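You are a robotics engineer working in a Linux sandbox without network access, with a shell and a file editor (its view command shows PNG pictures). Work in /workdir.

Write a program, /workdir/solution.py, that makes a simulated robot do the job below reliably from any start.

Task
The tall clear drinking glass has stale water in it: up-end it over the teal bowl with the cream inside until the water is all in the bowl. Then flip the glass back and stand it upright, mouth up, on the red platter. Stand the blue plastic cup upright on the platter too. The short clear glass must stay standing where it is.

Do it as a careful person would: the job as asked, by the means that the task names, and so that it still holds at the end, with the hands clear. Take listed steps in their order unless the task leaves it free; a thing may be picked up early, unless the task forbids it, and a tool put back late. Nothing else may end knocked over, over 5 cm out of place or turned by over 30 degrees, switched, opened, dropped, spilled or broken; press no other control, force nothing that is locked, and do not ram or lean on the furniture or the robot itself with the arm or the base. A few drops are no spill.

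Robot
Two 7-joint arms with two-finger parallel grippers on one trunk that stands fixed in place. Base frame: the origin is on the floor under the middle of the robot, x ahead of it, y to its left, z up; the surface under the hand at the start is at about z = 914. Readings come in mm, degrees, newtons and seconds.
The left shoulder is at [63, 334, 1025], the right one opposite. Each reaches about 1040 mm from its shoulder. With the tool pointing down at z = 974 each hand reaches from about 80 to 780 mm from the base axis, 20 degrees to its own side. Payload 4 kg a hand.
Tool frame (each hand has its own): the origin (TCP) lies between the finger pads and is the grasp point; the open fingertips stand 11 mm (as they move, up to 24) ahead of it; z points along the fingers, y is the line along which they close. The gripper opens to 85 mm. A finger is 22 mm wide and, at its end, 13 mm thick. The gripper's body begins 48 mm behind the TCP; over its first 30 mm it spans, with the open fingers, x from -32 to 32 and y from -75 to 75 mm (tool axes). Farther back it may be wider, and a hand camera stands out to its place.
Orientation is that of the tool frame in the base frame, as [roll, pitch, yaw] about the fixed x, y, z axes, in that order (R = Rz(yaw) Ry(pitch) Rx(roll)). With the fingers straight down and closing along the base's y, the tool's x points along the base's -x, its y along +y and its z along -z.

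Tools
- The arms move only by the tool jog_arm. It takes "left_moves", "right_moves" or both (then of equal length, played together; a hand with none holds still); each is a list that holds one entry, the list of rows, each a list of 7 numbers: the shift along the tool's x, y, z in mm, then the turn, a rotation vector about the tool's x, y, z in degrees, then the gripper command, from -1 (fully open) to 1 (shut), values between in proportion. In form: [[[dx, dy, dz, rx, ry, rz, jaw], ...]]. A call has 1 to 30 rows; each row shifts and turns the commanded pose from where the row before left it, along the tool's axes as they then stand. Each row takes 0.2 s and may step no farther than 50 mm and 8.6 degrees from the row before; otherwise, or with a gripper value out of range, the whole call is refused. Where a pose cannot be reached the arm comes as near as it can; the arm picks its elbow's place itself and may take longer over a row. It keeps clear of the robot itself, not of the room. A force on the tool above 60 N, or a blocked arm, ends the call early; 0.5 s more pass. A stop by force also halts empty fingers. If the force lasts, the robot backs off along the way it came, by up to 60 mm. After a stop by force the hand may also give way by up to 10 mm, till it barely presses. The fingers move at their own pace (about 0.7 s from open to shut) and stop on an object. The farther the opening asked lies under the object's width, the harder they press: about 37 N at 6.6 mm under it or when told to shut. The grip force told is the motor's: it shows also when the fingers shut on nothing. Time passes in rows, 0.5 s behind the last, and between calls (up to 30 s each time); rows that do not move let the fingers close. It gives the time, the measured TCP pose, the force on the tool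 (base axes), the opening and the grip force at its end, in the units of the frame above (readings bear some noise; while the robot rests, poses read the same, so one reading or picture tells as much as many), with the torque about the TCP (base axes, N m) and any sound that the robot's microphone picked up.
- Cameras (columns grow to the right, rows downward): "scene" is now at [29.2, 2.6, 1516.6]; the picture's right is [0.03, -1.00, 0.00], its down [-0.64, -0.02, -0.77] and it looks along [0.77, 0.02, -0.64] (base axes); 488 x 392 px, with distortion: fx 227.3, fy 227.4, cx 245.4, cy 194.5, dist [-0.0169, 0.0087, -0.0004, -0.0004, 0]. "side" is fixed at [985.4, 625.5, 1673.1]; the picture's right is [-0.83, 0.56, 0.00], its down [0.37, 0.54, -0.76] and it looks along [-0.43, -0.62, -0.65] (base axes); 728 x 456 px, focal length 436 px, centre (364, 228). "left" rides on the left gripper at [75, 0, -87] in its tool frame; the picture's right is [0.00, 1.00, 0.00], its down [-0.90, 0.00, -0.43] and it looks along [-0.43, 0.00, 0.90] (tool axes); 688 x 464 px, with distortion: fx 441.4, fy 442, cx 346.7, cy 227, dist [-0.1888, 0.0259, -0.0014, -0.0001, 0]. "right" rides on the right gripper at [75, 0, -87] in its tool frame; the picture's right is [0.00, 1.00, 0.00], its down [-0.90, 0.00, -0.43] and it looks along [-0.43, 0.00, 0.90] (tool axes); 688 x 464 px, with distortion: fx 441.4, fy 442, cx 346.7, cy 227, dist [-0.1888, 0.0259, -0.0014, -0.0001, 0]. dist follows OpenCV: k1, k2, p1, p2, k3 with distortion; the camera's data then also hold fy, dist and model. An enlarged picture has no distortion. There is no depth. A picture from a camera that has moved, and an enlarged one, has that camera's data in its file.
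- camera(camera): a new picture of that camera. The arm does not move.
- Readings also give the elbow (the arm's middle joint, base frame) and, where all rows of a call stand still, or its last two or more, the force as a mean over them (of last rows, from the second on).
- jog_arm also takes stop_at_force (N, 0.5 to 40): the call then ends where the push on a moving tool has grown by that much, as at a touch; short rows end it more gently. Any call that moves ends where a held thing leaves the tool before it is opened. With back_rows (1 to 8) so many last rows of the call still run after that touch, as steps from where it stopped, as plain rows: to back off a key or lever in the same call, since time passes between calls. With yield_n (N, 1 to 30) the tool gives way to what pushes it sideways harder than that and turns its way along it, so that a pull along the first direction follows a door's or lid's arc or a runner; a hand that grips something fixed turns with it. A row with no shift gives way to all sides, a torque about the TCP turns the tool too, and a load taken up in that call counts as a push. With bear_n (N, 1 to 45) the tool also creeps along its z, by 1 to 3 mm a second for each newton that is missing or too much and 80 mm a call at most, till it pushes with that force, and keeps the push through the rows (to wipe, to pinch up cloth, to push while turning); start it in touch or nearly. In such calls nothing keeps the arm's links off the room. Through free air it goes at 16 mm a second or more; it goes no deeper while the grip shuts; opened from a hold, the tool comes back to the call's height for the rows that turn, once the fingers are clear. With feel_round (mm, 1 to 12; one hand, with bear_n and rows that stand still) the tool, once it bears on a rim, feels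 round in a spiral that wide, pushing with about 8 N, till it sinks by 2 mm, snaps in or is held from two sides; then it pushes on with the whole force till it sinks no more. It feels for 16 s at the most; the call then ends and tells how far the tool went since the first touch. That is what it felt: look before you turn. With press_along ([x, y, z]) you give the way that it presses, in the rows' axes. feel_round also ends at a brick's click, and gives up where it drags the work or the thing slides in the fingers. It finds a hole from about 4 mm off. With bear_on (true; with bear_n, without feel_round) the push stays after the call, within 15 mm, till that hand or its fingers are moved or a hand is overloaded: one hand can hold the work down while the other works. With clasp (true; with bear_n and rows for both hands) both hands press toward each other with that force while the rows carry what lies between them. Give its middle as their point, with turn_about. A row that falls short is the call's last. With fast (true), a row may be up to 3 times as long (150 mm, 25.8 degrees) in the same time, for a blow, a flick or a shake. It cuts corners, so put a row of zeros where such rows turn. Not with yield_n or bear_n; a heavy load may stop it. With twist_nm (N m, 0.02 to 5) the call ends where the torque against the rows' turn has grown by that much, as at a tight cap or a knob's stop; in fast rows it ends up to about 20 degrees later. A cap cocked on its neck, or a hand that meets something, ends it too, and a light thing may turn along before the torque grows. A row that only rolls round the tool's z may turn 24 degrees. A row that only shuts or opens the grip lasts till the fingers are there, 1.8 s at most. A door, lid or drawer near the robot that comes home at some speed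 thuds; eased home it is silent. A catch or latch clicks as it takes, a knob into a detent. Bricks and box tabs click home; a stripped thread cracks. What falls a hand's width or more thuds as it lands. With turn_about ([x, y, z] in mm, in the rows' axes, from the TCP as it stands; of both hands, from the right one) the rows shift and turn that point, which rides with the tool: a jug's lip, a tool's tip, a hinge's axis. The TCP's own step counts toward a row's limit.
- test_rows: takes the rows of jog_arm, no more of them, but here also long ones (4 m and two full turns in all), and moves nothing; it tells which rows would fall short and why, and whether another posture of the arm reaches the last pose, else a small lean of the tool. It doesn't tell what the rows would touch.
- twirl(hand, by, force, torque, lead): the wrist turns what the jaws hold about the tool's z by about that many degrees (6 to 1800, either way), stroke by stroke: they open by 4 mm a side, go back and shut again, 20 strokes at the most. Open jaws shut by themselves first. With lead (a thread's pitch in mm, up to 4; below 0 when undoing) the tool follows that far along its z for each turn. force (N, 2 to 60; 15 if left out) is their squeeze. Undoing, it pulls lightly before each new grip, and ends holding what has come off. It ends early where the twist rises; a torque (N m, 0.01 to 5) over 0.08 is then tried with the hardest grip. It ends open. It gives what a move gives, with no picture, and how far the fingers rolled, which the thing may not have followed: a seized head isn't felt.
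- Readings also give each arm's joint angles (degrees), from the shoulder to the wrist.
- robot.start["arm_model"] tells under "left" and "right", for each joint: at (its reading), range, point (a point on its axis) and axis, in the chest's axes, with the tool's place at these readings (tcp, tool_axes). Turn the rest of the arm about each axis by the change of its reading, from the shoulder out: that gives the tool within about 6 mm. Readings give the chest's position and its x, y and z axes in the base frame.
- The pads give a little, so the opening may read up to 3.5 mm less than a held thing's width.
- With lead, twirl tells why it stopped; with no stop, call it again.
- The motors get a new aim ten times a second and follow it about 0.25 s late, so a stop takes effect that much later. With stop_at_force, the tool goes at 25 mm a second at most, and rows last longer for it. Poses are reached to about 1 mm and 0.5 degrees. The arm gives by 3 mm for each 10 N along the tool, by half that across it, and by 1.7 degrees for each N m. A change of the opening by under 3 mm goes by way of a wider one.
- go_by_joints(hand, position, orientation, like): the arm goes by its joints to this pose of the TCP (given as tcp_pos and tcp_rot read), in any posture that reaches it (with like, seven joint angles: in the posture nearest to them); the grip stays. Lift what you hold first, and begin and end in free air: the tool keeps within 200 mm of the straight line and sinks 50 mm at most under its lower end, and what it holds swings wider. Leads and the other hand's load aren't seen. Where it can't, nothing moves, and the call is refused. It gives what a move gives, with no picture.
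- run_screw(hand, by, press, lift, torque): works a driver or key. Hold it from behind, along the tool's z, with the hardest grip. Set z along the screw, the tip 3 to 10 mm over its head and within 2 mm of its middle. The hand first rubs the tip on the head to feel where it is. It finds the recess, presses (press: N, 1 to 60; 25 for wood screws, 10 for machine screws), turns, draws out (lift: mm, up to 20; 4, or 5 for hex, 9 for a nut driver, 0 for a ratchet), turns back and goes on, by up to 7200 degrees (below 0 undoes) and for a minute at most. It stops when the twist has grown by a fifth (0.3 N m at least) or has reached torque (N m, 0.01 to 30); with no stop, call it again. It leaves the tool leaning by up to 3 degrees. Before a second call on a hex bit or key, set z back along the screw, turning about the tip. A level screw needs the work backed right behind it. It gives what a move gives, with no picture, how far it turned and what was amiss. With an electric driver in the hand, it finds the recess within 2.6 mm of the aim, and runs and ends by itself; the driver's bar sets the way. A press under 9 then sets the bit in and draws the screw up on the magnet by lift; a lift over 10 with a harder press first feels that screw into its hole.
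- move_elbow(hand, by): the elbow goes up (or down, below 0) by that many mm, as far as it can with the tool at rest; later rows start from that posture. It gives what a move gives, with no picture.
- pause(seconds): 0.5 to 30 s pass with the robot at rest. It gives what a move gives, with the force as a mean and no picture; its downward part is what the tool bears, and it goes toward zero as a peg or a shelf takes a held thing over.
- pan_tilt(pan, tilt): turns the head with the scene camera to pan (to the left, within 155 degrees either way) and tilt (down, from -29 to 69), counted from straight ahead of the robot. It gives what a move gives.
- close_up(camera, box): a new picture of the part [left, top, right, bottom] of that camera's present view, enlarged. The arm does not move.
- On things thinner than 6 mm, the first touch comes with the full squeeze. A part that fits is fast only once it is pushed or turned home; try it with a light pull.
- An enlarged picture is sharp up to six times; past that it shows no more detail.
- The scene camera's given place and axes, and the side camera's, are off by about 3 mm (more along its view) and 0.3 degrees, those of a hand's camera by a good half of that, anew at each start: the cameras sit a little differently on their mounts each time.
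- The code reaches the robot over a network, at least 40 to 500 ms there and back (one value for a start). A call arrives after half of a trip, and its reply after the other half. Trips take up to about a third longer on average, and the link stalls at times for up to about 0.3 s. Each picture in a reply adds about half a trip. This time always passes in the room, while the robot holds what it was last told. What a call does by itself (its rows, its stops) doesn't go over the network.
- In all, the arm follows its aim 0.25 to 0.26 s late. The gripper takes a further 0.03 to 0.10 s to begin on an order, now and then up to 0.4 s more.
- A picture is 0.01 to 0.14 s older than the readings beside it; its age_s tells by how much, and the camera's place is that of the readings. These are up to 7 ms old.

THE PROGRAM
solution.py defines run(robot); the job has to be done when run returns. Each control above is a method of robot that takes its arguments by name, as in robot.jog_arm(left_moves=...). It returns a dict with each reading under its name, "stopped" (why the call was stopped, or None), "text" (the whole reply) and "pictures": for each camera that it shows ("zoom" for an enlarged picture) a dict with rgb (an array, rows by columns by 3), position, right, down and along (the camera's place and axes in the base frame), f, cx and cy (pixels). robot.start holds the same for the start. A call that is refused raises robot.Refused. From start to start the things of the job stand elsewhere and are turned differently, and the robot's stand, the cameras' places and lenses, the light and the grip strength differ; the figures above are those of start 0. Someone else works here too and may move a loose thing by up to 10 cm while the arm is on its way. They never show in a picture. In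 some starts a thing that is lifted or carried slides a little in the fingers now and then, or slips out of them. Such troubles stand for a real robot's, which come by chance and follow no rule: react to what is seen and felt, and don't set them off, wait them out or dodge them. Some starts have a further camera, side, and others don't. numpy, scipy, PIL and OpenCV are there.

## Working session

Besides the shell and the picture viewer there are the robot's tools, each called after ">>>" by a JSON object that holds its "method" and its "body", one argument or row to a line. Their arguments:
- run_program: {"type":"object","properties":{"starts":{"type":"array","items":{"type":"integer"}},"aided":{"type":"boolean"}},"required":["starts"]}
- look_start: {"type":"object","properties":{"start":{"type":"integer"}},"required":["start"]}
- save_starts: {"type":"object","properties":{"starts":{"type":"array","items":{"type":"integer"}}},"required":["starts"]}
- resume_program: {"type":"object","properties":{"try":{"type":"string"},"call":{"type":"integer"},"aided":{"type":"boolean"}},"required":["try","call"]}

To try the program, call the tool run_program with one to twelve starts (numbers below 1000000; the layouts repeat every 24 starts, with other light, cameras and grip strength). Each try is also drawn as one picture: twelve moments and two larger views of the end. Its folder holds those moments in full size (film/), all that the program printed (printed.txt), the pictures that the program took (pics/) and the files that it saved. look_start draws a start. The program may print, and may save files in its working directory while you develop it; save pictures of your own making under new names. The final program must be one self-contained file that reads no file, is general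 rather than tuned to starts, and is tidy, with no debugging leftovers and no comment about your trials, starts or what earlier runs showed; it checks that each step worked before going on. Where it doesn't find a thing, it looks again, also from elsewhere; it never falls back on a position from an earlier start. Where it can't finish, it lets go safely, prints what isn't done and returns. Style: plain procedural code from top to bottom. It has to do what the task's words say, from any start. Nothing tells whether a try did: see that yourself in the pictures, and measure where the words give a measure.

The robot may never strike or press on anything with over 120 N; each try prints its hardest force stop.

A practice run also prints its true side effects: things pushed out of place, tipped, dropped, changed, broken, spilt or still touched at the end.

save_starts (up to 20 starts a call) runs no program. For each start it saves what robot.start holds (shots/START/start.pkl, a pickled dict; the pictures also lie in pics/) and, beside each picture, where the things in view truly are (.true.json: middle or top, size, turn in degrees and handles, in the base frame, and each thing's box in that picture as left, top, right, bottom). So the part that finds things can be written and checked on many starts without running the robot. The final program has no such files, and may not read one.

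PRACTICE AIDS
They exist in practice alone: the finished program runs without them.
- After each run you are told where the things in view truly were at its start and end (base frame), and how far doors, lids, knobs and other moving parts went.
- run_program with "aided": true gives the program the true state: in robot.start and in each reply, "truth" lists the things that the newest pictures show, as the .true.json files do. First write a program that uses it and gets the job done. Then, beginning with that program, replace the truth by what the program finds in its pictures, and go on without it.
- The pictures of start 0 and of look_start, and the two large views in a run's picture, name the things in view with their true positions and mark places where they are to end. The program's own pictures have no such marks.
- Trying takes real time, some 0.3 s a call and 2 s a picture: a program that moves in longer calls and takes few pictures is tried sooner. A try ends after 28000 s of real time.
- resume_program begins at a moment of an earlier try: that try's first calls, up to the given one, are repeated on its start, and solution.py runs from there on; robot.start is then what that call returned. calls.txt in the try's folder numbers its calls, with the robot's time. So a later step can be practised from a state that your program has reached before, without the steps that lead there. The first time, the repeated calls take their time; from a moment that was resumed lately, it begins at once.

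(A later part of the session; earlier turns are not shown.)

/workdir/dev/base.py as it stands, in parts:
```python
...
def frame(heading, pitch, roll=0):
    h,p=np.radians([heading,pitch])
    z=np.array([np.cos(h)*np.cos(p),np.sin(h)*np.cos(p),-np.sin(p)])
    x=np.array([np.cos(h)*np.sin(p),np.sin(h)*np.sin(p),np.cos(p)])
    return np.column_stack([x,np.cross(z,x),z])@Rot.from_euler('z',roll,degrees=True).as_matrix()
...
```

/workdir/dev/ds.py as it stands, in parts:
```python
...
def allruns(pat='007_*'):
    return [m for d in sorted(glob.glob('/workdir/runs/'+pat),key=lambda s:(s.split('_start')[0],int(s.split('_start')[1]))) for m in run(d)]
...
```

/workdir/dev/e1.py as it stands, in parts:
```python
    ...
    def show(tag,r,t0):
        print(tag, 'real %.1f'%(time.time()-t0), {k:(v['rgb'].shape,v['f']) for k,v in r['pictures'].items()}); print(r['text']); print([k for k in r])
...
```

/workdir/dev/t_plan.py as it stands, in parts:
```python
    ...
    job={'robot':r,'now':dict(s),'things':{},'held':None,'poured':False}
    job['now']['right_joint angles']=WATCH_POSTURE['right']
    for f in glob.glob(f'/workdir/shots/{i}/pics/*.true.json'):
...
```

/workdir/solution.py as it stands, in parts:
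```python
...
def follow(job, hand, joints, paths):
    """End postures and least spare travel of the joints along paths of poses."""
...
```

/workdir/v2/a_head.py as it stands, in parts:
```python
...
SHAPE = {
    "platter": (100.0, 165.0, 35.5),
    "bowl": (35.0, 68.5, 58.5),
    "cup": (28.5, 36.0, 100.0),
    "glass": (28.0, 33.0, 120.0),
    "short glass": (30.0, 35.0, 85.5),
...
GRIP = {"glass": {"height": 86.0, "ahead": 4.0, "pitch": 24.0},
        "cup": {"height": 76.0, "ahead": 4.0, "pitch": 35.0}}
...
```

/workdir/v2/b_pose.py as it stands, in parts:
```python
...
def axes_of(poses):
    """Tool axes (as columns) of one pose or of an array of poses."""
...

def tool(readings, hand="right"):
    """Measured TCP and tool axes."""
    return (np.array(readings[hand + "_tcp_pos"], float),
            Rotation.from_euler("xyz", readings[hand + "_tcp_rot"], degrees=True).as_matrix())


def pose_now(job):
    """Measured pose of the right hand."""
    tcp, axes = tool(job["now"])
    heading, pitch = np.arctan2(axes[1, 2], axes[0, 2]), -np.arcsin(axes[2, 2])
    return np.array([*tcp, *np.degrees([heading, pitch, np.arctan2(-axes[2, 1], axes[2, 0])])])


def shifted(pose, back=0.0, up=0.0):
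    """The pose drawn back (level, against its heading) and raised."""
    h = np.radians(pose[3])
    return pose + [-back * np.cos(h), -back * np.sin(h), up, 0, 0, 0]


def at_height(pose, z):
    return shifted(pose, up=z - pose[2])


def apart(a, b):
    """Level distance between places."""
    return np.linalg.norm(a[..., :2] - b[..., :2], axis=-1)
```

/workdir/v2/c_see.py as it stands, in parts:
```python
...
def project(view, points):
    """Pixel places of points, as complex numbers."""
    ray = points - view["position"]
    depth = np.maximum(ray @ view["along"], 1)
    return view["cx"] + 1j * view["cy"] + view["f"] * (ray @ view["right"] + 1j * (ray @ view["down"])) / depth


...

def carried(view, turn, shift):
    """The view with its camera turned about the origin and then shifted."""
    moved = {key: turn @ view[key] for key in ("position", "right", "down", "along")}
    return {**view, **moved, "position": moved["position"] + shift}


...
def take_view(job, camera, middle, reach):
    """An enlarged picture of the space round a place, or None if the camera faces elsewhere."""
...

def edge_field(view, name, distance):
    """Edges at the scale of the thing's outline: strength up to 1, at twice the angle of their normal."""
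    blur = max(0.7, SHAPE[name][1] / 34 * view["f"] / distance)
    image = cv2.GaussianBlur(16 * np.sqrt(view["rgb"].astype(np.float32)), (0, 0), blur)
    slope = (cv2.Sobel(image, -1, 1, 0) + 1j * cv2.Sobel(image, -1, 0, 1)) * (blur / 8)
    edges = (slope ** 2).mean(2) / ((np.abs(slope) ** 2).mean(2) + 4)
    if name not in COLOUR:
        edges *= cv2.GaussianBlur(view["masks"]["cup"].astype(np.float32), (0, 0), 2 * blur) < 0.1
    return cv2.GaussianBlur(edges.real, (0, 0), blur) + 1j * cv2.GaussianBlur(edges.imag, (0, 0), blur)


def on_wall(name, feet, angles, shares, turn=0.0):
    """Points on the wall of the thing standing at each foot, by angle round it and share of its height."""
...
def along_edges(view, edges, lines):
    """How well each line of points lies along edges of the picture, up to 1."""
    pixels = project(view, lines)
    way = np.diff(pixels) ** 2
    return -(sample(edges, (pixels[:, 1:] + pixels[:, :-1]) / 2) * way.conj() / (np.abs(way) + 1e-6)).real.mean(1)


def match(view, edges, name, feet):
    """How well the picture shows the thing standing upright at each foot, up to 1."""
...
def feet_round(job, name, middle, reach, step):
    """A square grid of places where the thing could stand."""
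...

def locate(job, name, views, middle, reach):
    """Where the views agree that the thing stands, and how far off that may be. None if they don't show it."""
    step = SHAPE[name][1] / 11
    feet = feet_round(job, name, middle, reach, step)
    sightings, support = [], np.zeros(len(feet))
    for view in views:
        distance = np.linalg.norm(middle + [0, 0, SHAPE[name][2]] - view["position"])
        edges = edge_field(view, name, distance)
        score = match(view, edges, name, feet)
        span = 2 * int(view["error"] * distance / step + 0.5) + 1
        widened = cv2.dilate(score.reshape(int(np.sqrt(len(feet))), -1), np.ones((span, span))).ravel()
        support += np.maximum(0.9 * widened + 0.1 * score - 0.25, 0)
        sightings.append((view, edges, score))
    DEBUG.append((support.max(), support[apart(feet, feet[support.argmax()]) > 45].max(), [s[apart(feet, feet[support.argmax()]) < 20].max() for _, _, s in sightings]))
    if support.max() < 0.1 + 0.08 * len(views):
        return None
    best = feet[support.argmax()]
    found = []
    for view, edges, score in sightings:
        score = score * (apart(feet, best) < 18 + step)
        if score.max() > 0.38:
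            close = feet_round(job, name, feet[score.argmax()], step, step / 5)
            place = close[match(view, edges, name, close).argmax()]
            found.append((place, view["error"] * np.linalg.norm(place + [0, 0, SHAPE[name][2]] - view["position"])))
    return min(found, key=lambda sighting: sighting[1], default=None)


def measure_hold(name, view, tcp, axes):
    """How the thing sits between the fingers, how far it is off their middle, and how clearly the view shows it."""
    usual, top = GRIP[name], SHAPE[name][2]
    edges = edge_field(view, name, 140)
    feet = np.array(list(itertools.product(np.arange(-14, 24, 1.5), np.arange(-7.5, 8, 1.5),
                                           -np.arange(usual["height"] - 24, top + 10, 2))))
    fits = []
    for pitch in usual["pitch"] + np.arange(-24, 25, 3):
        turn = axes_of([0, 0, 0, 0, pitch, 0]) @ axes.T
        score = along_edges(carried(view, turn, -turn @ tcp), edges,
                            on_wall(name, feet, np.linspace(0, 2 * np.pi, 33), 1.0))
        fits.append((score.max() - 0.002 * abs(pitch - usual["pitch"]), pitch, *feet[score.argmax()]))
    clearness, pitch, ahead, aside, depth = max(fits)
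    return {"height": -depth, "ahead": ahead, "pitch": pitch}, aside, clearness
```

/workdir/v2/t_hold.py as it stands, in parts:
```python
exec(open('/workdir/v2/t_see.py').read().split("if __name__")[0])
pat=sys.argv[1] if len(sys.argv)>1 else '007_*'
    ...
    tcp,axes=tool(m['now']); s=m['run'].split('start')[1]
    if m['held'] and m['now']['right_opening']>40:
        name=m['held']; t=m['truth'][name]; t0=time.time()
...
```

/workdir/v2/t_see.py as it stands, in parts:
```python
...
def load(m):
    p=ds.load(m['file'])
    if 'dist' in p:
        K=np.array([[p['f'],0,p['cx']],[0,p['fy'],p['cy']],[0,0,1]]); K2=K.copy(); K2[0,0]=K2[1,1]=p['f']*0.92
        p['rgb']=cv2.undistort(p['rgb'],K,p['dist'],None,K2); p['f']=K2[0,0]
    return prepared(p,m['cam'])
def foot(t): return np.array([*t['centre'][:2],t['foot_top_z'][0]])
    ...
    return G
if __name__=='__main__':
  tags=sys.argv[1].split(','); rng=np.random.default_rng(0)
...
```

View /workdir/pics/mm.png

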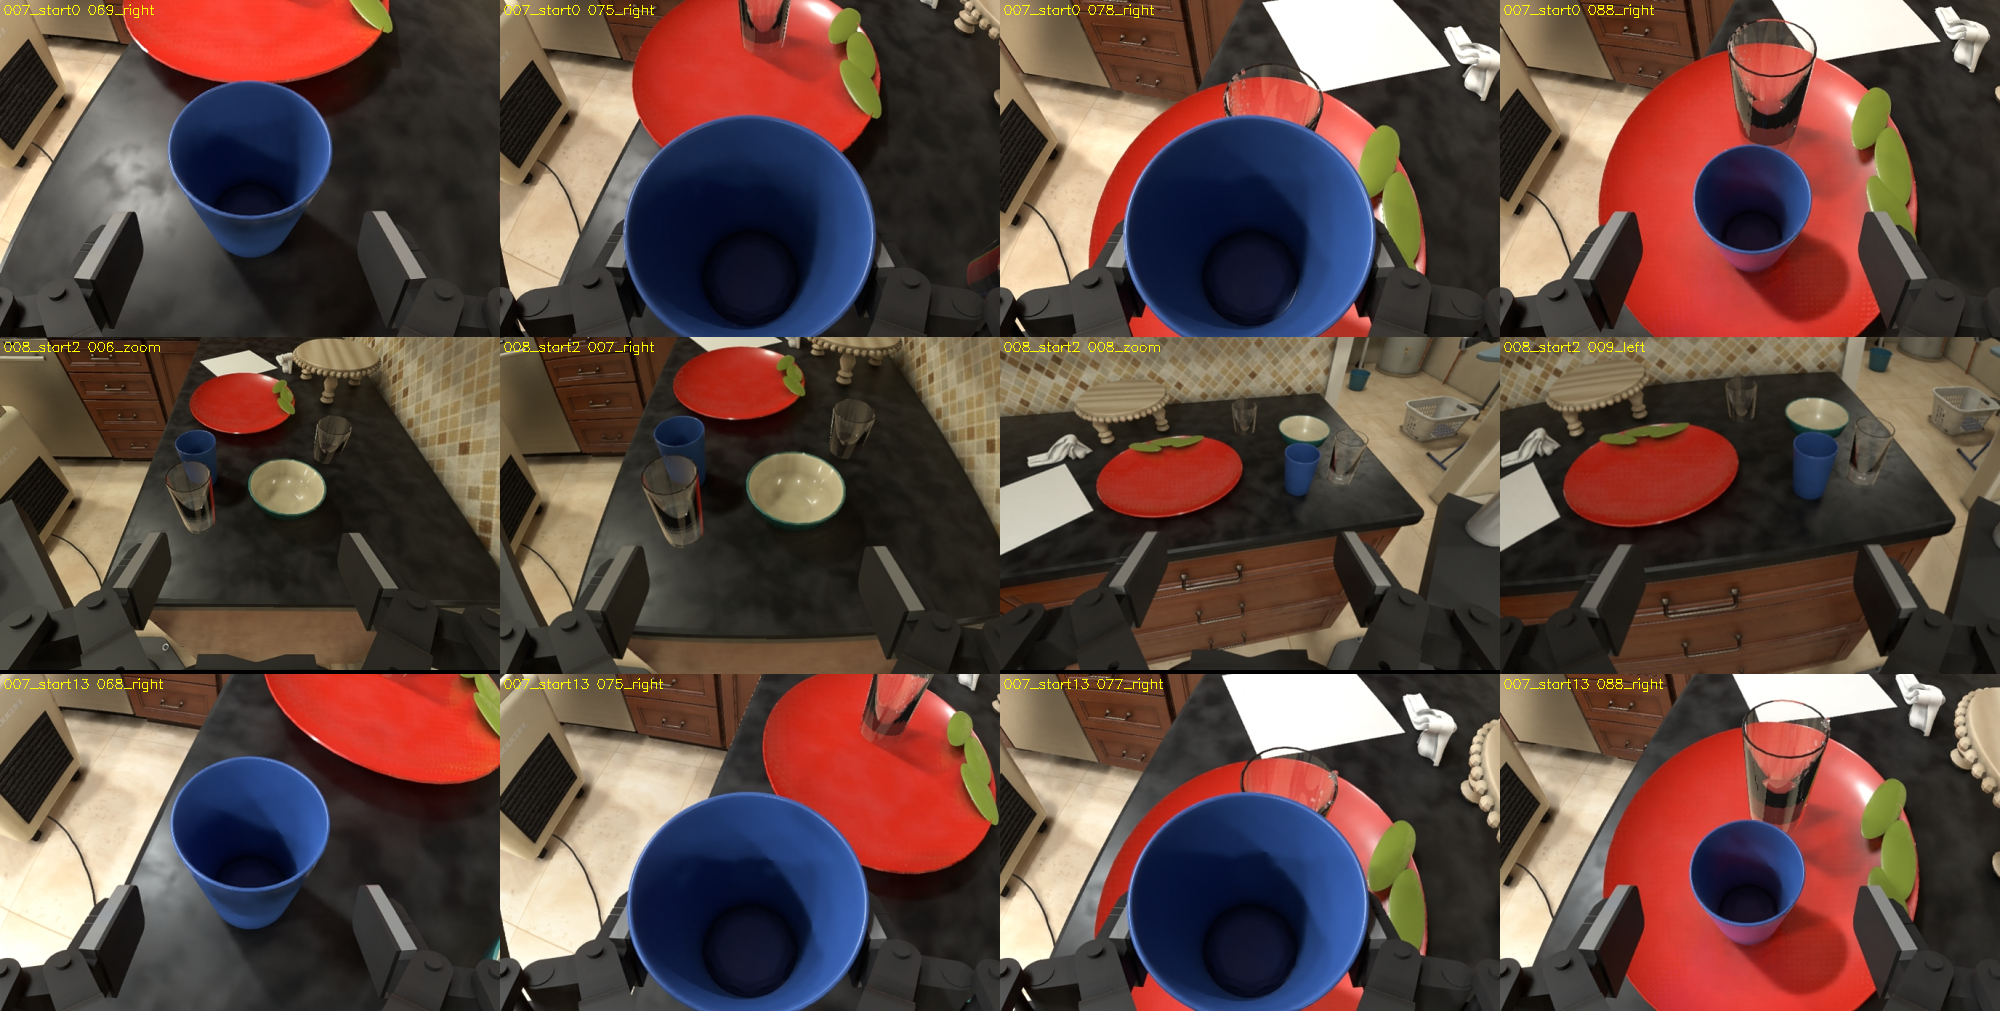

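```bash
cd /workdir; cat > v2/t_floor.py <<'E'
exec(open('/workdir/v2/t_see.py').read().split("if __name__")[0])
for name in ('cup','glass'):
  for tags in (('held',),('over','empt')):
    S=[]
    for m in ds.allruns('007_*'):
        if m['cam']=='right' and not m['zoom'] and m['held']==name and m['now']['right_opening']>40 and m['tag'][:4] in tags:
            v=load(m); e=edge_field(v,name,140); at=foot(m['truth'][name]); at[2]=m['truth'][name]['centre'][2]-SHAPE[name][2]/2
            a=np.linspace(0,2*np.pi,33); row=[]
            for r in range(18,32):
                G=np.array(list(itertools.product(np.arange(-6,6.1,1),np.arange(-6,6.1,1),[0])))+at+[0,0,4]
                row.append(along_edges(v,e,G[:,None]+np.stack([r*np.cos(a),r*np.sin(a),0*a],-1)).max())
            S.append(row)
    print(name,tags,np.mean(S,0),np.min(S,0))
E
python3 v2/t_floor.py
```

```text
cup ('held',) [0.7  0.77 0.8  0.8  0.79 0.78 0.79 0.8  0.8  0.82 0.87 0.86 0.81 0.73] [0.61 0.71 0.74 0.75 0.74 0.71 0.73 0.75 0.75 0.76 0.84 0.84 0.78 0.66]
cup ('over', 'empt') [0.68 0.75 0.78 0.78 0.76 0.76 0.78 0.79 0.78 0.81 0.85 0.85 0.78 0.67] [0.61 0.72 0.73 0.73 0.7  0.7  0.72 0.72 0.71 0.74 0.78 0.76 0.69 0.56]
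glass ('held',) [0.13 0.13 0.14 0.16 0.19 0.22 0.27 0.31 0.3  0.3  0.29 0.28 0.28 0.27] [0.05 0.07 0.06 0.06 0.07 0.11 0.14 0.17 0.2  0.2  0.21 0.18 0.16 0.17]
glass ('over', 'empt') [0.27 0.3  0.33 0.35 0.37 0.4  0.42 0.44 0.46 0.47 0.45 0.42 0.4  0.38] [0.03 0.09 0.15 0.21 0.27 0.28 0.29 0.32 0.32 0.33 0.35 0.3  0.29 0.27]
```

```bash
cd /workdir; python3 - <<'E'
s=open('v2/c_see.py').read()
a=s.index('def measure_hold'); 
s=s[:a]+'''def measure_hold(name, view, tcp, axes):
    """How the thing sits between the fingers, how far it is off their middle, and how clearly its rim shows."""
    usual, top = GRIP[name], SHAPE[name][2]
    edges = edge_field(view, name, 140)
    feet = np.array(list(itertools.product(np.arange(-14, 24, 1.5), np.arange(-7.5, 8, 1.5),
                                           -np.arange(usual["height"] - 24, top + 10, 2))), np.float32)
    rims, floors = (on_wall(name, feet, np.linspace(0, 2 * np.pi, 25), share) for share in (1.0, 0.04))
    fits = []
    for pitch in usual["pitch"] + np.arange(-24, 25, 3):
        turn = axes_of([0, 0, 0, 0, pitch, 0]) @ axes.T
        level = carried(view, turn, -turn @ tcp)
        rim = along_edges(level, edges, rims)
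        likely = np.argsort(-rim)[:200]
        score = rim[likely] + 0.4 * along_edges(level, edges, floors[likely])
        best = likely[score.argmax()]
        fits.append((score.max() - 0.002 * abs(pitch - usual["pitch"]), rim[best], pitch, *feet[best]))
    _, clearness, pitch, ahead, aside, depth = max(fits)
    return {"height": -depth, "ahead": ahead, "pitch": pitch}, aside, clearness


'''
open('v2/c_see.py','w').write(s)
E
time python3 v2/t_hold.py | sed -E 's/\[[^]]*\] \|//g'
```

```text
empty 3 cup ({'height': np.float32(52.0), 'ahead': np.float32(23.5), 'pitch': np.float64(44.0)}, np.float32(7.5), np.float64(0.32603156437417663))
empty 9 glass ({'height': np.float32(108.0), 'ahead': np.float32(-14.0), 'pitch': np.float64(12.0)}, np.float32(1.5), np.float64(0.2946406406122398))
0 glass  held dh  1.9 da  4.4 s 0.0 dp  3 t1 c0.83 |upen dh -2.0 da -0.3 s 1.5 dp  0 t0 c0.67 |empt dh -1.2 da  1.7 s 1.5 dp  0 t1 c0.63 |over dh -0.5 da  3.2 s 1.5 dp  3 t1 c0.71
0 cup    held dh -0.6 da  2.0 s 0.0 dp -0 t0 c0.82 |over dh -0.8 da  2.0 s 0.0 dp -0 t0 c0.82
1 glass  held dh  3.8 da  6.0 s 0.0 dp  0 t0 c0.81 |upen dh  2.1 da  3.1 s-3.0 dp  0 t0 c0.71 |empt dh  4.1 da  6.6 s 0.0 dp  3 t1 c0.68 |over dh  5.8 da  7.9 s 0.0 dp  3 t0 c0.67
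1 cup    held dh  2.8 da  5.6 s 0.0 dp -0 t0 c0.88 |over dh  1.2 da  4.1 s 0.0 dp  0 t0 c0.90
2 glass  held dh  6.4 da  6.3 s 0.0 dp  3 t1 c0.79 |upen dh  3.8 da  5.9 s-1.5 dp  0 t0 c0.70 |empt dh  1.1 da  3.4 s 0.0 dp  3 t0 c0.68 |over dh  4.7 da  4.4 s 0.0 dp  3 t0 c0.76
2 cup    held dh  1.4 da  1.5 s 0.0 dp  0 t0 c0.86 |over dh  1.3 da  1.3 s-1.5 dp  0 t1 c0.91
3 glass  held dh  3.5 da -2.8 s 0.0 dp  9 t1 c0.74 |upen dh  3.1 da  3.8 s-3.0 dp  0 t0 c0.57 |empt dh  3.4 da -4.0 s-3.0 dp  6 t2 c0.60 |over dh  3.8 da -4.5 s-1.5 dp  6 t3 c0.73
3 cup    held dh  0.3 da -1.5 s-3.0 dp  2 t0 c0.68 |over dh -0.3 da  0.1 s-3.0 dp -1 t2 c0.72
5 glass  held dh  3.4 da  2.9 s-1.5 dp  3 t0 c0.79 |upen dh  0.3 da  0.6 s 1.5 dp  0 t0 c0.68 |empt dh -0.5 da  2.3 s-1.5 dp  3 t1 c0.59 |over dh  3.6 da  3.7 s-1.5 dp  3 t1 c0.71
5 cup    held dh  2.9 da  3.1 s-1.5 dp -0 t1 c0.84 |over dh  2.5 da  2.7 s-1.5 dp  0 t0 c0.83
7 glass  held dh  3.6 da  4.0 s-3.0 dp  3 t1 c0.78 |upen dh  1.8 da  3.2 s-3.0 dp  0 t0 c0.69 |empt dh  2.0 da  3.8 s-3.0 dp  3 t2 c0.72 |over dh  1.8 da  3.4 s-3.0 dp  3 t1 c0.76
7 cup    held dh -0.7 da  0.2 s-3.0 dp -1 t0 c0.70 |over dh -0.5 da  0.7 s-1.5 dp -1 t1 c0.70
8 glass  held dh  3.4 da  1.9 s-1.5 dp  3 t0 c0.76 |upen dh -0.6 da  0.2 s 1.5 dp  0 t0 c0.69 |empt dh  1.6 da  2.0 s-1.5 dp  3 t0 c0.69 |over dh  2.8 da  0.6 s-1.5 dp  3 t0 c0.77
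8 cup    held dh -0.5 da -1.0 s-1.5 dp  2 t1 c0.65 |over dh -0.6 da  2.0 s-1.5 dp -1 t0 c0.72
9 glass  held dh  1.7 da  1.9 s 1.5 dp  3 t0 c0.75 |upen dh -2.4 da  3.5 s-1.5 dp  0 t0 c0.65 |empt dh -0.4 da -4.5 s 1.5 dp  9 t9 c0.75 |over dh -1.0 da -3.5 s 1.5 dp  9 t9 c0.76
9 cup    held dh -3.8 da -1.0 s 0.0 dp  0 t1 c0.95 |over dh -3.1 da -0.7 s 0.0 dp -0 t2 c0.95
10 glass held dh  3.9 da  4.3 s 1.5 dp  3 t1 c0.70 |upen dh  1.6 da  4.1 s-1.5 dp  0 t0 c0.67 |empt dh  1.6 da  2.7 s 0.0 dp  3 t1 c0.67 |over dh -1.8 da -0.2 s 0.0 dp -0 t1 c0.76
11 glass held dh  4.1 da  5.2 s-1.5 dp  3 t0 c0.84 |upen dh  4.2 da  5.0 s-1.5 dp  0 t0 c0.66 |empt dh  2.2 da  4.7 s-1.5 dp  3 t0 c0.75 |over dh  2.4 da  3.8 s 0.0 dp  3 t1 c0.77
11 cup   held dh  0.3 da  2.2 s-1.5 dp -1 t1 c0.73 |over dh  0.6 da  1.2 s-1.5 dp -1 t0 c0.72
12 glass held dh  2.1 da -0.2 s 0.0 dp  3 t1 c0.75 |upen dh -2.6 da -4.0 s 1.5 dp  0 t0 c0.72 |empt dh -0.1 da -2.7 s 1.5 dp  3 t1 c0.70 |over dh -2.4 da -2.2 s 0.0 dp  3 t1 c0.76
12 cup   held dh -1.2 da -0.4 s 0.0 dp -1 t1 c0.69 |over dh -0.1 da -0.4 s 0.0 dp -1 t0 c0.67
13 glass held dh  4.9 da  2.5 s 1.5 dp  3 t0 c0.81 |upen dh  1.0 da  1.1 s 1.5 dp  0 t0 c0.72 |empt dh 15.5 da  8.3 s 3.0 dp 12 t0 c0.67 |over dh  8.9 da  5.0 s 3.0 dp  3 t0 c0.69
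13 cup   held dh  3.4 da  1.3 s 0.0 dp -0 t1 c0.89 |over dh  2.2 da  1.1 s 1.5 dp  0 t1 c0.89
0.7730967998504639
real	1m5.245s
user	1m3.216s
sys	0m2.929s
```

```bash
cd /workdir; cat > v2/a_head.py <<'E'
"""Empty the tall glass into the bowl, then stand it and the blue cup on the platter.

The right hand does the work. The left hand and the head watch it with their cameras.
Lengths are in mm and angles in degrees, in the base frame. A pose is
[x, y, z, heading, pitch, roll]: the TCP, the way the fingers point (pitch counts
downward) and the turn about them, with the hand's camera on top at roll 0.
"""
import itertools

import cv2
import numpy as np
from scipy.spatial.transform import Rotation, Slerp

COUNTER = 914.0
TRAVEL_HEIGHT = COUNTER + 205
WORK_MIDDLE, WORK_REACH = np.array([620.0, -50.0, COUNTER]), 390.0
NUDGE_REACH = 125.0
ATTEMPTS = 12

# Radius at the foot, radius at the rim and height of each thing.
SHAPE = {
    "platter": (100.0, 165.0, 35.5),
    "bowl": (35.0, 68.5, 58.5),
    "cup": (28.5, 36.0, 100.0),
    "glass": (28.0, 33.0, 120.0),
    "short glass": (30.0, 35.0, 85.5),
}
PLATTER_OVAL, PLATTER_FLOOR = 0.885, COUNTER + 6
LOOKS_LIKE = {"glass": "short glass", "short glass": "glass"}

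# Hue, its tolerance, least saturation and least value (OpenCV's scales), and the share of the wall that shows it.
COLOUR = {
    "platter": (1, 7, 140, 70, 0.7),
    "bowl": (86, 16, 80, 16, 0.2),
    "cup": (110, 11, 105, 22, 0.8),
}

# A hold: the TCP's height over the thing's foot, how far its axis lies ahead of the TCP,
# and the hand's pitch at which it is upright.
GRIP = {"glass": {"height": 86.0, "ahead": 4.0, "pitch": 24.0},
        "cup": {"height": 77.0, "ahead": 4.0, "pitch": 32.0}}
HOLD_TOLERANCE = {"height": 7.0, "ahead": 7.5, "pitch": 5.0}
OPEN, SHUT = -1.0, 1.0

# The hand and wrist as balls [x, y, z, radius] in the tool frame.
WRIST_BACK = 309.0
HAND = np.array(
    [(0, s * y, z, r) for s in (1, -1)
     for y, z, r in ((48, 2, 14), (52, -22, 17), (61, -42, 17), (57, -78, 18), (20, -72, 27))]
    + [(-42, 0, -100, 24), (79, 0, -97, 23), (56, 25, -157, 27), (56, -25, -157, 27)]
    + [(0, 0, z, 43) for z in (-125, -160, -195, -230, -265)] + [(0, 0, -WRIST_BACK, 65)], float)
SHOULDER, ARM_LENGTH = np.array([63.0, -334.0, 1025.0]), 728.0

# The wall cupboard and the wall lie beyond these corners, counted toward the wall, along it and upward.
WALL_AXES = Rotation.from_euler("z", -45, degrees=True).as_matrix()
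KEEP_OUT = ((525.0, 60.0, COUNTER + 490), (845.0, -20.0, 0.0))

# Where the hands wait and watch, and the arms' postures there.
STATION = np.array([370.0, -320, 1190, 45, 24, 0])
PAST_CUPBOARD = np.array([300.0, -250, 1190, 45, 50, -60])
LOOKOUTS = np.array([[400.0, 350, 1215, -55, 20, 0], [500, 410, 1260, -68, 28, 0], [340, 290, 1240, -42, 24, 0]])
POSTURE = {"left": [70, -60, 58, 112, 0, 52, 53], "right": [-60, -9, 0, 123, -62, 93, 117]}


class Setback(Exception):
    """A step went wrong."""


E
python3 - <<'E'
import re
s=open('/workdir/v2/b_pose.py').read()
s=s.replace('''def tool(readings, hand="right"):
    """Measured TCP and tool axes."""
    return (np.array(readings[hand + "_tcp_pos"], float),
            Rotation.from_euler("xyz", readings[hand + "_tcp_rot"], degrees=True).as_matrix())
''','''def tool(job):
    """Measured TCP and tool axes of the right hand."""
    return (np.array(job["now"]["right_tcp_pos"], float),
            Rotation.from_euler("xyz", job["now"]["right_tcp_rot"], degrees=True).as_matrix())
''').replace('tool(job["now"])','tool(job)')
open('/workdir/v2/b_pose.py','w').write(s)
s=open('/workdir/v2/c_see.py').read()
a=s.index('def carried'); b=s.index('def edge_field')
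s=s[:a]+'''def take_view(job, camera):
    """A sharp picture without distortion, a mask for each coloured thing, and the camera's error per mm of range."""
    whole = job["robot"].start["pictures"][camera]
    height, width = whole["rgb"].shape[:2]
    box = [0.04 * width, 0.02 * height, 0.96 * width, 0.98 * height]
    if camera == "scene":
        ring = WORK_REACH * np.exp(1j * np.radians(np.arange(0, 360, 30)))
        pixels = project(whole, WORK_MIDDLE + [(p.real, p.imag, 50) for p in ring])
        box = np.clip([pixels.real.min(), pixels.imag.min(), pixels.real.max(), pixels.imag.max()],
                      0, [width, height] * 2)
    view = job["robot"].close_up(camera=camera, box=[int(edge) for edge in box])["pictures"]["zoom"]
    hue, saturation, value = cv2.split(cv2.cvtColor(cv2.blur(view["rgb"], (3, 3)), cv2.COLOR_RGB2HSV))
    masks = {name: (np.abs((hue.astype(int) - aim + 90) % 180 - 90) <= span) & (saturation > pale) & (value > dark)
             for name, (aim, span, pale, dark, _) in COLOUR.items()}
    return {**view, "masks": masks, "error": 0.02 if camera == "scene" else 0.011}


'''+s[b:]
a=s.index('def locate')
s=s[:a]+'''def locate(job, name, views):
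    """Where the views agree that the thing stands, and how far off that may be. None if they don't show it."""
    middle, reach = (job["at"][name], NUDGE_REACH) if name in job["at"] else (WORK_MIDDLE, WORK_REACH)
    top, step = np.array([0, 0, SHAPE[name][2]]), SHAPE[name][1] / 11
    feet = feet_round(job, name, middle, reach, step)
    sightings, support = [], np.zeros(len(feet))
    for view in views:
        distance = np.linalg.norm(middle + top - view["position"])
        edges = edge_field(view, name, distance)
        score = match(view, edges, name, feet)
        span = 2 * round(view["error"] * distance / step) + 1
        widened = cv2.dilate(score.reshape(round(len(feet) ** 0.5), -1), np.ones((span, span))).ravel()
        support += np.maximum(0.9 * widened + 0.1 * score - 0.25, 0)
        sightings.append((view, edges, score))
    if LOOKS_LIKE.get(name) in job["at"]:
        support *= apart(feet, job["at"][LOOKS_LIKE[name]]) > 100
    best = feet[support.argmax()]
    DEBUG.append((name, support.max(), support[apart(feet, best) > 45].max(), [s[apart(feet, best) < 20].max() for _, _, s in sightings]))
    if support.max() < 0.12 + 0.08 * len(views):
        return None
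    found = []
    for view, edges, score in sightings:
        score = score * (apart(feet, best) < 18 + step)
        if score.max() > 0.4:
            close = feet_round(job, name, feet[score.argmax()], step, step / 5)
            place = close[match(view, edges, name, close).argmax()]
            found.append((place, view["error"] * np.linalg.norm(place + top - view["position"])))
    return min(found, key=lambda sighting: sighting[1], default=None)


def measure_hold(job, name):
    """How the thing sits between the fingers and how far it is off their middle. None if it isn't seen there."""
    view, (tcp, axes), usual = take_view(job, "right"), tool(job), GRIP[name]
    edges = edge_field(view, name, 140)
    feet = np.array(list(itertools.product(np.arange(-14, 24, 1.5), np.arange(-7.5, 8, 1.5),
                                           -np.arange(usual["height"] - 24, SHAPE[name][2] + 10, 2))))
    rims, floors = (on_wall(name, feet, np.linspace(0, 2 * np.pi, 25), share) for share in (1.0, 0.04))
    fits = []
    for pitch in usual["pitch"] + np.arange(-24, 25, 3):
        turn = axes_of([0, 0, 0, 0, pitch, 0]) @ axes.T
        level = {**view, **{key: turn @ view[key] for key in ("right", "down", "along")},
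                 "position": turn @ (view["position"] - tcp)}
        rim = along_edges(level, edges, rims)
        likely = np.argsort(-rim)[:200]
        score = rim[likely] + (0.4 * along_edges(level, edges, floors[likely]) if name in COLOUR else 0)
        best = likely[score.argmax()]
        fits.append((score.max() - 0.002 * abs(pitch - usual["pitch"]), rim[best], pitch, *feet[best]))
    _, clearness, pitch, ahead, aside, depth = max(fits)
    DEBUG.append(('hold', clearness, 0, []))
    return {"height": -depth, "ahead": ahead, "pitch": pitch, "aside": aside} if clearness > 0.45 else None


'''
open('/workdir/v2/c_see.py','w').write(s)
E
cat > v2/d_move.py <<'E'
# ---------------------------------------------------------------- moving

def rows_through(job, poses, step=None, turn=None):
    """Rows from the present pose through the given ones: one for each, or short ones that ease in and out."""
    tcp, axes = tool(job)
    places = np.vstack([tcp, np.array(poses)[:, :3]])
    turns = Rotation.from_matrix([axes, *axes_of(poses)])
    if step:
        lengths = np.maximum(np.linalg.norm(np.diff(places, axis=0), axis=1) / step,
                             np.degrees((turns[:-1].inv() * turns[1:]).magnitude()) / turn) + 1e-3
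        marks = np.cumsum([0, *lengths])
        count = int(np.ceil(marks[-1])) + 2
        paces = np.cumsum([0, *np.minimum(np.minimum(np.arange(1, count + 1), np.arange(count, 0, -1)), 2.5)])
        times = paces / paces[-1] * marks[-1]
        places = np.column_stack([np.interp(times, marks, column) for column in places.T])
        turns = Slerp(marks, turns)(times)
    back = turns[:-1].inv()
    return np.column_stack([back.apply(np.diff(places, axis=0)), (back * turns[1:]).as_rotvec(degrees=True),
                            np.full(len(places) - 1, job["jaw"])])


def jog(job, rows, **options):
    """Play the rows. Gives why they were stopped, or None."""
    for part in np.array_split(rows, int(np.ceil(len(rows) / 30))):
        job["now"] = job["robot"].jog_arm(right_moves=[part.tolist()], **options)
        if job["now"]["stopped"]:
            break
    return job["now"]["stopped"]


def move(job, poses, step=25.0, turn=5.0):
    """Move the right hand through the poses and check that it got there."""
    stopped = jog(job, rows_through(job, poses, step, turn))
    rest = rows_through(job, poses[-1:])[0]
    if stopped or np.linalg.norm(rest[:3]) > 6 or np.linalg.norm(rest[3:6]) > 3:
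        raise Setback(stopped or "the hand fell short of its aim")


def set_jaw(job, jaw):
    job["jaw"] = jaw
    jog(job, np.array([[0, 0, 0, 0, 0, 0, jaw]] * 3))


def is_gripping(job):
    """Whether the fingers are shut on something as wide as a glass or cup."""
    return job["jaw"] == SHUT and 50 < job["now"]["right_opening"] < 79


def swing(job, hand, pose, posture):
    """Take an empty hand by its joints to a pose in free air."""
    angles = Rotation.from_matrix(axes_of(pose)).as_euler("xyz", degrees=True)
    job["now"] = job["robot"].go_by_joints(hand=hand, position=pose[:3].tolist(), orientation=angles.tolist(),
                                           like=[float(angle) for angle in posture])
    if job["now"]["stopped"]:
        raise Setback(job["now"]["stopped"])


E
cat > v2/e_plan.py <<'E'
# ---------------------------------------------------------------- planning

def held_points(job):
    """Three rings on the held thing, in the tool frame. The first lies below its foot, as room for a slide."""
    hold = job["hold"]
    foot = np.array([[hold["ahead"], 0, -hold["height"]]])
    rings = on_wall(job["held"], foot, np.radians(np.arange(0, 360, 45)), np.array([[-0.2], [0.4], [1.0]]))
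    return rings @ axes_of([0, 0, 0, 0, hold["pitch"], 0])


def clearance(job, poses, without=None):
    """Least gap at each pose between the hand, with what it holds, and the room and the other things."""
    axes = np.swapaxes(axes_of(poses), -1, -2)
    balls = poses[..., None, :3] + HAND[:, :3] @ axes
    gaps = [balls[..., 2] - COUNTER - HAND[:, 3]]
    gaps += [np.linalg.norm(np.maximum(corner - balls @ WALL_AXES, 0), axis=-1) - HAND[:, 3] for corner in KEEP_OUT]
    for name, at in job["at"].items():
        parts = [(balls, HAND[:, 3])] if name != without else []
        if job["held"] and name != "platter":
            parts.append((poses[..., None, :3] + held_points(job).reshape(-1, 3) @ axes, 3))
        for points, radius in parts:
            gaps.append(np.hypot(np.maximum(apart(points, at) - SHAPE[name][1], 0),
                                 np.maximum(points[..., 2] - at[2] - SHAPE[name][2], 0)) - radius)
    return np.concatenate(gaps, -1).min(-1)


def filled_in(job, paths):
    """Poses at close intervals along each path, from where the hand is."""
    starts = np.concatenate([np.broadcast_to(pose_now(job), paths[:, :1].shape), paths[:, :-1]], 1)
    share = np.linspace(0.2, 1, 5)[:, None]
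    return (starts[:, :, None] * (1 - share) + paths[:, :, None] * share).reshape(len(paths), -1, 6)


def choose(job, paths, merit, without=None):
    """The best of the paths that keeps clear of everything and that the arm can follow."""
    paths = np.array(paths)
    poses = filled_in(job, paths)
    gap = clearance(job, poses, without).min(1)
    wrist = poses[..., :3] - WRIST_BACK * axes_of(poses)[..., 2] - SHOULDER
    stretch = np.linalg.norm(wrist, axis=-1).max(1)
    bend = np.abs(poses[..., 3] - np.degrees(np.arctan2(wrist[..., 1], wrist[..., 0])) - 70)[:, 4:].max(1)
    score = merit + np.minimum(gap, 28) - 0.2 * np.maximum(stretch - 660, 0) - np.maximum(0.03 * bend, 0.5 * bend - 18)
    score[(gap < 5) | (stretch > ARM_LENGTH)] = -np.inf
    for _ in range(10):
        best = score.argmax()
        if np.isinf(score[best]):
            break
        if "every row is in reach" in job["robot"].test_rows(
                right_moves=[rows_through(job, paths[best]).tolist()])["text"]:
            return paths[best]
        score -= 12 * (np.abs(paths[:, -1, 3] - paths[best, -1, 3]) < 10)
        score[best] = -np.inf
    raise Setback("no clear way is in reach")


def carry_height(job, hold):
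    """TCP height at which a thing so held passes over the others."""
    return max(at[2] + SHAPE[name][2] for name, at in job["at"].items()) + 32 + hold["height"]


def grip_pose(hold, foot, heading):
    """Pose of the hand that so holds a thing standing at this foot."""
    return shifted(np.array([*foot, heading, hold["pitch"], 0]), hold["ahead"], hold["height"])


def way_out(grip):
    """The poses that lead from a grip along the fingers off the thing, and then up over everything."""
    pitch = np.radians(max(grip[4], 0))
    near = shifted(grip, 58 * np.cos(pitch), 58 * np.sin(pitch))
    return [near, at_height(near, max(TRAVEL_HEIGHT, near[2]))]


def plan_grip(job, name):
    """Poses over the thing, near it, at the grip and lifted."""
    grips = [grip_pose(GRIP[name], job["at"][name], heading) for heading in np.arange(-30, 106, 7.5)]
    paths = [[*way_out(grip)[::-1], grip, at_height(grip, TRAVEL_HEIGHT)] for grip in grips]
    return choose(job, paths, 0, without=name)


def plan_pour(job, name):
    """Poses that up-end the glass, low over the bowl and with its lip over the bowl's middle."""
    bowl, pitch, rings = job["at"][name], job["hold"]["pitch"], held_points(job)
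    rolls = np.array([0, 30, 52, 70, 90, 105, 120, 135, 150, 165, 178.0])
    headings = np.arange(-15, 98, 7.5)
    paths = np.zeros((len(headings), len(rolls), 6))
    paths[..., 3] = headings[:, None]
    paths[..., 4] = np.interp(rolls, [105, 178], [pitch, 14 - pitch])
    paths[..., 5] = np.copysign(rolls, job["now"]["right_joint angles"][6])
    axes = axes_of(paths)
    mouth = axes @ rings[2].mean(0)
    along = axes @ axes_of([0, 0, 0, 0, pitch, 0])[2]
    downhill = along * along[..., 2:] - [0, 0, 1]
    downhill[:, 0] = downhill[:, 1]
    downhill /= np.linalg.norm(downhill, axis=-1, keepdims=True)
    lip = mouth + SHAPE["glass"][1] * downhill * np.interp(rolls, [120, 165], [1, 0])[:, None]
    paths[..., :2] = bowl[:2] - lip[..., :2] - 14 * along[..., :2]
    paths[..., 2] = bowl[2] + SHAPE[name][2] + 21 - (axes[..., 2, :] @ rings.reshape(-1, 3).T).min(-1)
    for _ in range(16):
        paths[..., 2] += 5 * (clearance(job, paths) < 16)
    paths[:, 0, 2] = np.maximum(paths[:, 0, 2], carry_height(job, job["hold"]))
    fall = (paths[..., 2] + lip[..., 2])[:, 3:6].max(1) - bowl[2]
    return choose(job, paths, -0.5 * fall)


def set_down_paths(job, spots):
    """For each spot and heading: poses over the spot, on it, drawn back from it and up again."""
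    grips = [grip_pose(job["hold"], spot, heading) for spot in spots for heading in np.arange(-15, 98, 7.5)]
    return [[at_height(grip, carry_height(job, job["hold"])), grip, *way_out(grip)] for grip in grips]


def plan_on_platter(job, name):
    """Way to a spot on the platter's flat floor: the glass away from the cup's side, the cup opposite the glass."""
    ring = 50 * np.exp(1j * np.radians(np.arange(0, 360, 20)))
    spots = np.array([[*job["at"][name][:2], PLATTER_FLOOR]]) + [(p.real, p.imag, 0) for p in ring]
    other = "cup" if job["held"] == "glass" else "glass"
    room = apart(spots, job["at"].get(other, STATION))
    paths = set_down_paths(job, spots)
    return choose(job, paths, np.repeat(0.4 * room, len(paths) // len(spots)))


def plan_put_back(job, _):
    """Way to the place where the held thing stood."""
    return choose(job, set_down_paths(job, [job["came from"]]), 0)


E
cat > v2/f_job.py <<'E'
# ---------------------------------------------------------------- the job's steps

def look(job, needed):
    """Bring the things' places up to date. Search all over, and from elsewhere, for needed ones that don't show."""
    for attempt in range(len(LOOKOUTS) + 1):
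        if attempt > 1:
            job["lookout"] = (job["lookout"] + 1) % len(LOOKOUTS)
            swing(job, "left", LOOKOUTS[job["lookout"]], POSTURE["left"])
        views = [take_view(job, camera) for camera in ("scene", "left", "right")[:2 if job["held"] else 3]]
        for name in SHAPE:
            found = locate(job, name, views) if name != job["held"] else None
            if found is None:
                if name in needed:
                    job["at"].pop(name, None)
            elif name not in job["at"] or found[1] < 4 or apart(found[0], job["at"][name]) > 1.5 * found[1]:
                job["at"][name] = found[0]
        missing = [name for name in needed if name not in job["at"]]
        if not missing:
            return
    raise Setback("not found standing: " + ", ".join(missing))


def check_hold(job):
    """See how the held thing sits in the fingers now. Gives whether it has slid."""
    if not is_gripping(job):
        raise Setback(f"the {job['held']} has slipped out")
    seen, old = measure_hold(job, job["held"]), job["hold"]
    if seen:
        job["hold"] = {key: seen[key] if abs(seen[key] - old[key]) > limit else old[key]
                       for key, limit in HOLD_TOLERANCE.items()}
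    return job["hold"] != old


def stayed(job, name):
    """Look again. Gives whether the thing is still where it was."""
    before = job["at"][name]
    look(job, [name])
    return apart(job["at"][name], before) < 12


def come_over(job, name, plan):
    """Go to the first pose of a plan about this thing, and plan anew until the plan still fits there."""
    for _ in range(4):
        path = plan(job, name)
        move(job, path[:1])
        slid = job["held"] and check_hold(job)
        if stayed(job, name) and not slid and clearance(job, filled_in(job, path[None]), name).min() > 2:
            return path
    raise Setback(f"things keep shifting near the {name}")


def pick_up(job, name):
    """Grip the thing from the side, just under its rim, and lift it."""
    heading = come_over(job, name, plan_grip)[0, 3]
    move(job, way_out(grip_pose(GRIP[name], job["at"][name], heading))[:1])
    found = locate(job, name, [take_view(job, "right")])
    if found is None or apart(found[0], job["at"][name]) > 8:
        raise Setback(f"the {name} is no longer in front of the fingers")
    grip = grip_pose(GRIP[name], found[0], heading)
    move(job, [way_out(grip)[0], grip], step=12)
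    seen = measure_hold(job, name)
    if seen is None or abs(seen["aside"]) > 7 or abs(seen["ahead"] - GRIP[name]["ahead"]) > 11:
        raise Setback(f"the {name} is not between the fingers")
    set_jaw(job, SHUT)
    if not is_gripping(job):
        set_jaw(job, OPEN)
        raise Setback(f"the fingers missed the {name}")
    del job["at"][name]
    job.update({"held": name, "hold": GRIP[name], "came from": found[0]})
    move(job, [at_height(grip, carry_height(job, job["hold"]))], step=12)
    check_hold(job)


def set_down(job, name, plan):
    """Lower the held thing by this plan until it stands, let go, draw back and see that it stays up."""
    grip = come_over(job, name, plan)[1]
    move(job, [shifted(grip, up=42)], step=15)
    if not stayed(job, name):
        raise Setback(f"the {name} has been moved")
    touched = jog(job, rows_through(job, [shifted(grip, up=-14)], 3, 5), stop_at_force=4)
    if not (touched and is_gripping(job)) or pose_now(job)[2] > grip[2] + 14:
        raise Setback(f"the {job['held']} found no footing")
    set_jaw(job, OPEN)
    thing, job["held"] = job["held"], None
    job["at"][thing] = shifted(grip, -job["hold"]["ahead"], -job["hold"]["height"])[:3]
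    move(job, way_out(pose_now(job)), step=14)
    look(job, [thing])


def hold_is_poor(job):
    """Whether the glass has slid too near its rim, or turned too far, to be up-ended."""
    return job["hold"]["height"] > SHAPE["glass"][2] - 14 or abs(job["hold"]["pitch"] - GRIP["glass"]["pitch"]) > 14


def pour(job):
    """Up-end the glass over the bowl, let it drain and turn it back."""
    path = come_over(job, "bowl", plan_pour)
    move(job, path[1:3])
    if check_hold(job) or not stayed(job, "bowl"):
        raise Setback("the glass or the bowl shifted before the pour")
    move(job, path[3:7], turn=2.2)
    move(job, path[7:])
    job["now"] = job["robot"].pause(seconds=3)
    height = job["hold"]["height"]
    check_hold(job)
    job["poured"] = True
    move(job, [shifted(pose, up=15 + abs(job["hold"]["height"] - height)) for pose in path[::-1]], turn=6.5)
    check_hold(job)


def regroup(job):
    """Take the right hand up, upright and back to its station, with whatever it still holds."""
    if not is_gripping(job):
        job["held"] = None
    pose = pose_now(job)
    if pose[4] > 70:
        swing(job, "left", LOOKOUTS[0], POSTURE["left"])
        swing(job, "right", PAST_CUPBOARD, job["now"]["right_joint angles"])
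        swing(job, "right", STATION, POSTURE["right"])
        return
    if job["jaw"] == OPEN and pose[2] < TRAVEL_HEIGHT - 20:
        pose = way_out(pose)[0]
    height = max(pose[2], carry_height(job, job["hold"]) if job["held"] else TRAVEL_HEIGHT)
    pitch = job["hold"]["pitch"] if job["held"] else STATION[4]
    up = at_height(pose, height)
    upright, home = np.array([*up[:4], pitch, 0]), np.array([*STATION[:4], pitch, 0])
    move(job, [pose, up, (up + upright) / 2, upright, at_height(home, height), home])
    if not job["held"] and job["jaw"] == SHUT:
        set_jaw(job, OPEN)


def left_to_do(job):
    """The things that don't yet stand on the platter as they should, in the order of the task."""
    placed = [name for name in GRIP if name in job["at"] and "platter" in job["at"]
              and apart(job["at"][name], job["at"]["platter"]) < 85]
    return [name for name in GRIP if name not in placed or (name == "glass" and not job["poured"])]


def errand(job, name):
    """Bring the thing to the platter, the glass by way of the bowl."""
    if not job["held"]:
        pick_up(job, name)
    if job["held"] == "glass" and not job["poured"]:
        if hold_is_poor(job):
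            set_down(job, "bowl", plan_put_back)
            raise Setback("the glass slid in the fingers and needs a new grip")
        pour(job)
    set_down(job, "platter", plan_on_platter)


def run(robot):
    job = {"robot": robot, "now": robot.start, "at": {}, "held": None, "hold": None, "came from": None,
           "jaw": OPEN, "lookout": 0, "poured": False}
    for _ in range(ATTEMPTS):
        try:
            regroup(job)
            wanted = left_to_do(job)[:1] or list(GRIP)
            look(job, [name for name in ("platter", "bowl", *wanted) if name != job["held"]])
            if not left_to_do(job):
                print("Done: the water is in the bowl, and the glass and the cup stand on the platter.")
                return
            errand(job, left_to_do(job)[0])
        except (Setback, robot.Refused) as trouble:
            print("Setback:", trouble)
    try:
        regroup(job)
        if job["held"]:
            set_down(job, "platter", plan_put_back)
            regroup(job)
    except (Setback, robot.Refused) as trouble:
        print("Setback:", trouble)
    undone = ["pour the water into the bowl"] * (not job["poured"])
    print("Not done:", "; ".join(undone + [f"stand the {name} on the platter" for name in left_to_do(job)]))
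E
cat > v2/build.sh <<'E'
#!/bin/bash
cd /workdir/v2
if [ "$1" = dev ]; then cat a_head.py b_pose.py c_see.py d_move.py e_plan.py f_job.py z_dev.py > ../solution.py
else cat a_head.py b_pose.py c_see.py d_move.py e_plan.py f_job.py | grep -v 'DEBUG' > ../solution.py; fi
E
chmod +x v2/build.sh
```

```text
(no output)
```

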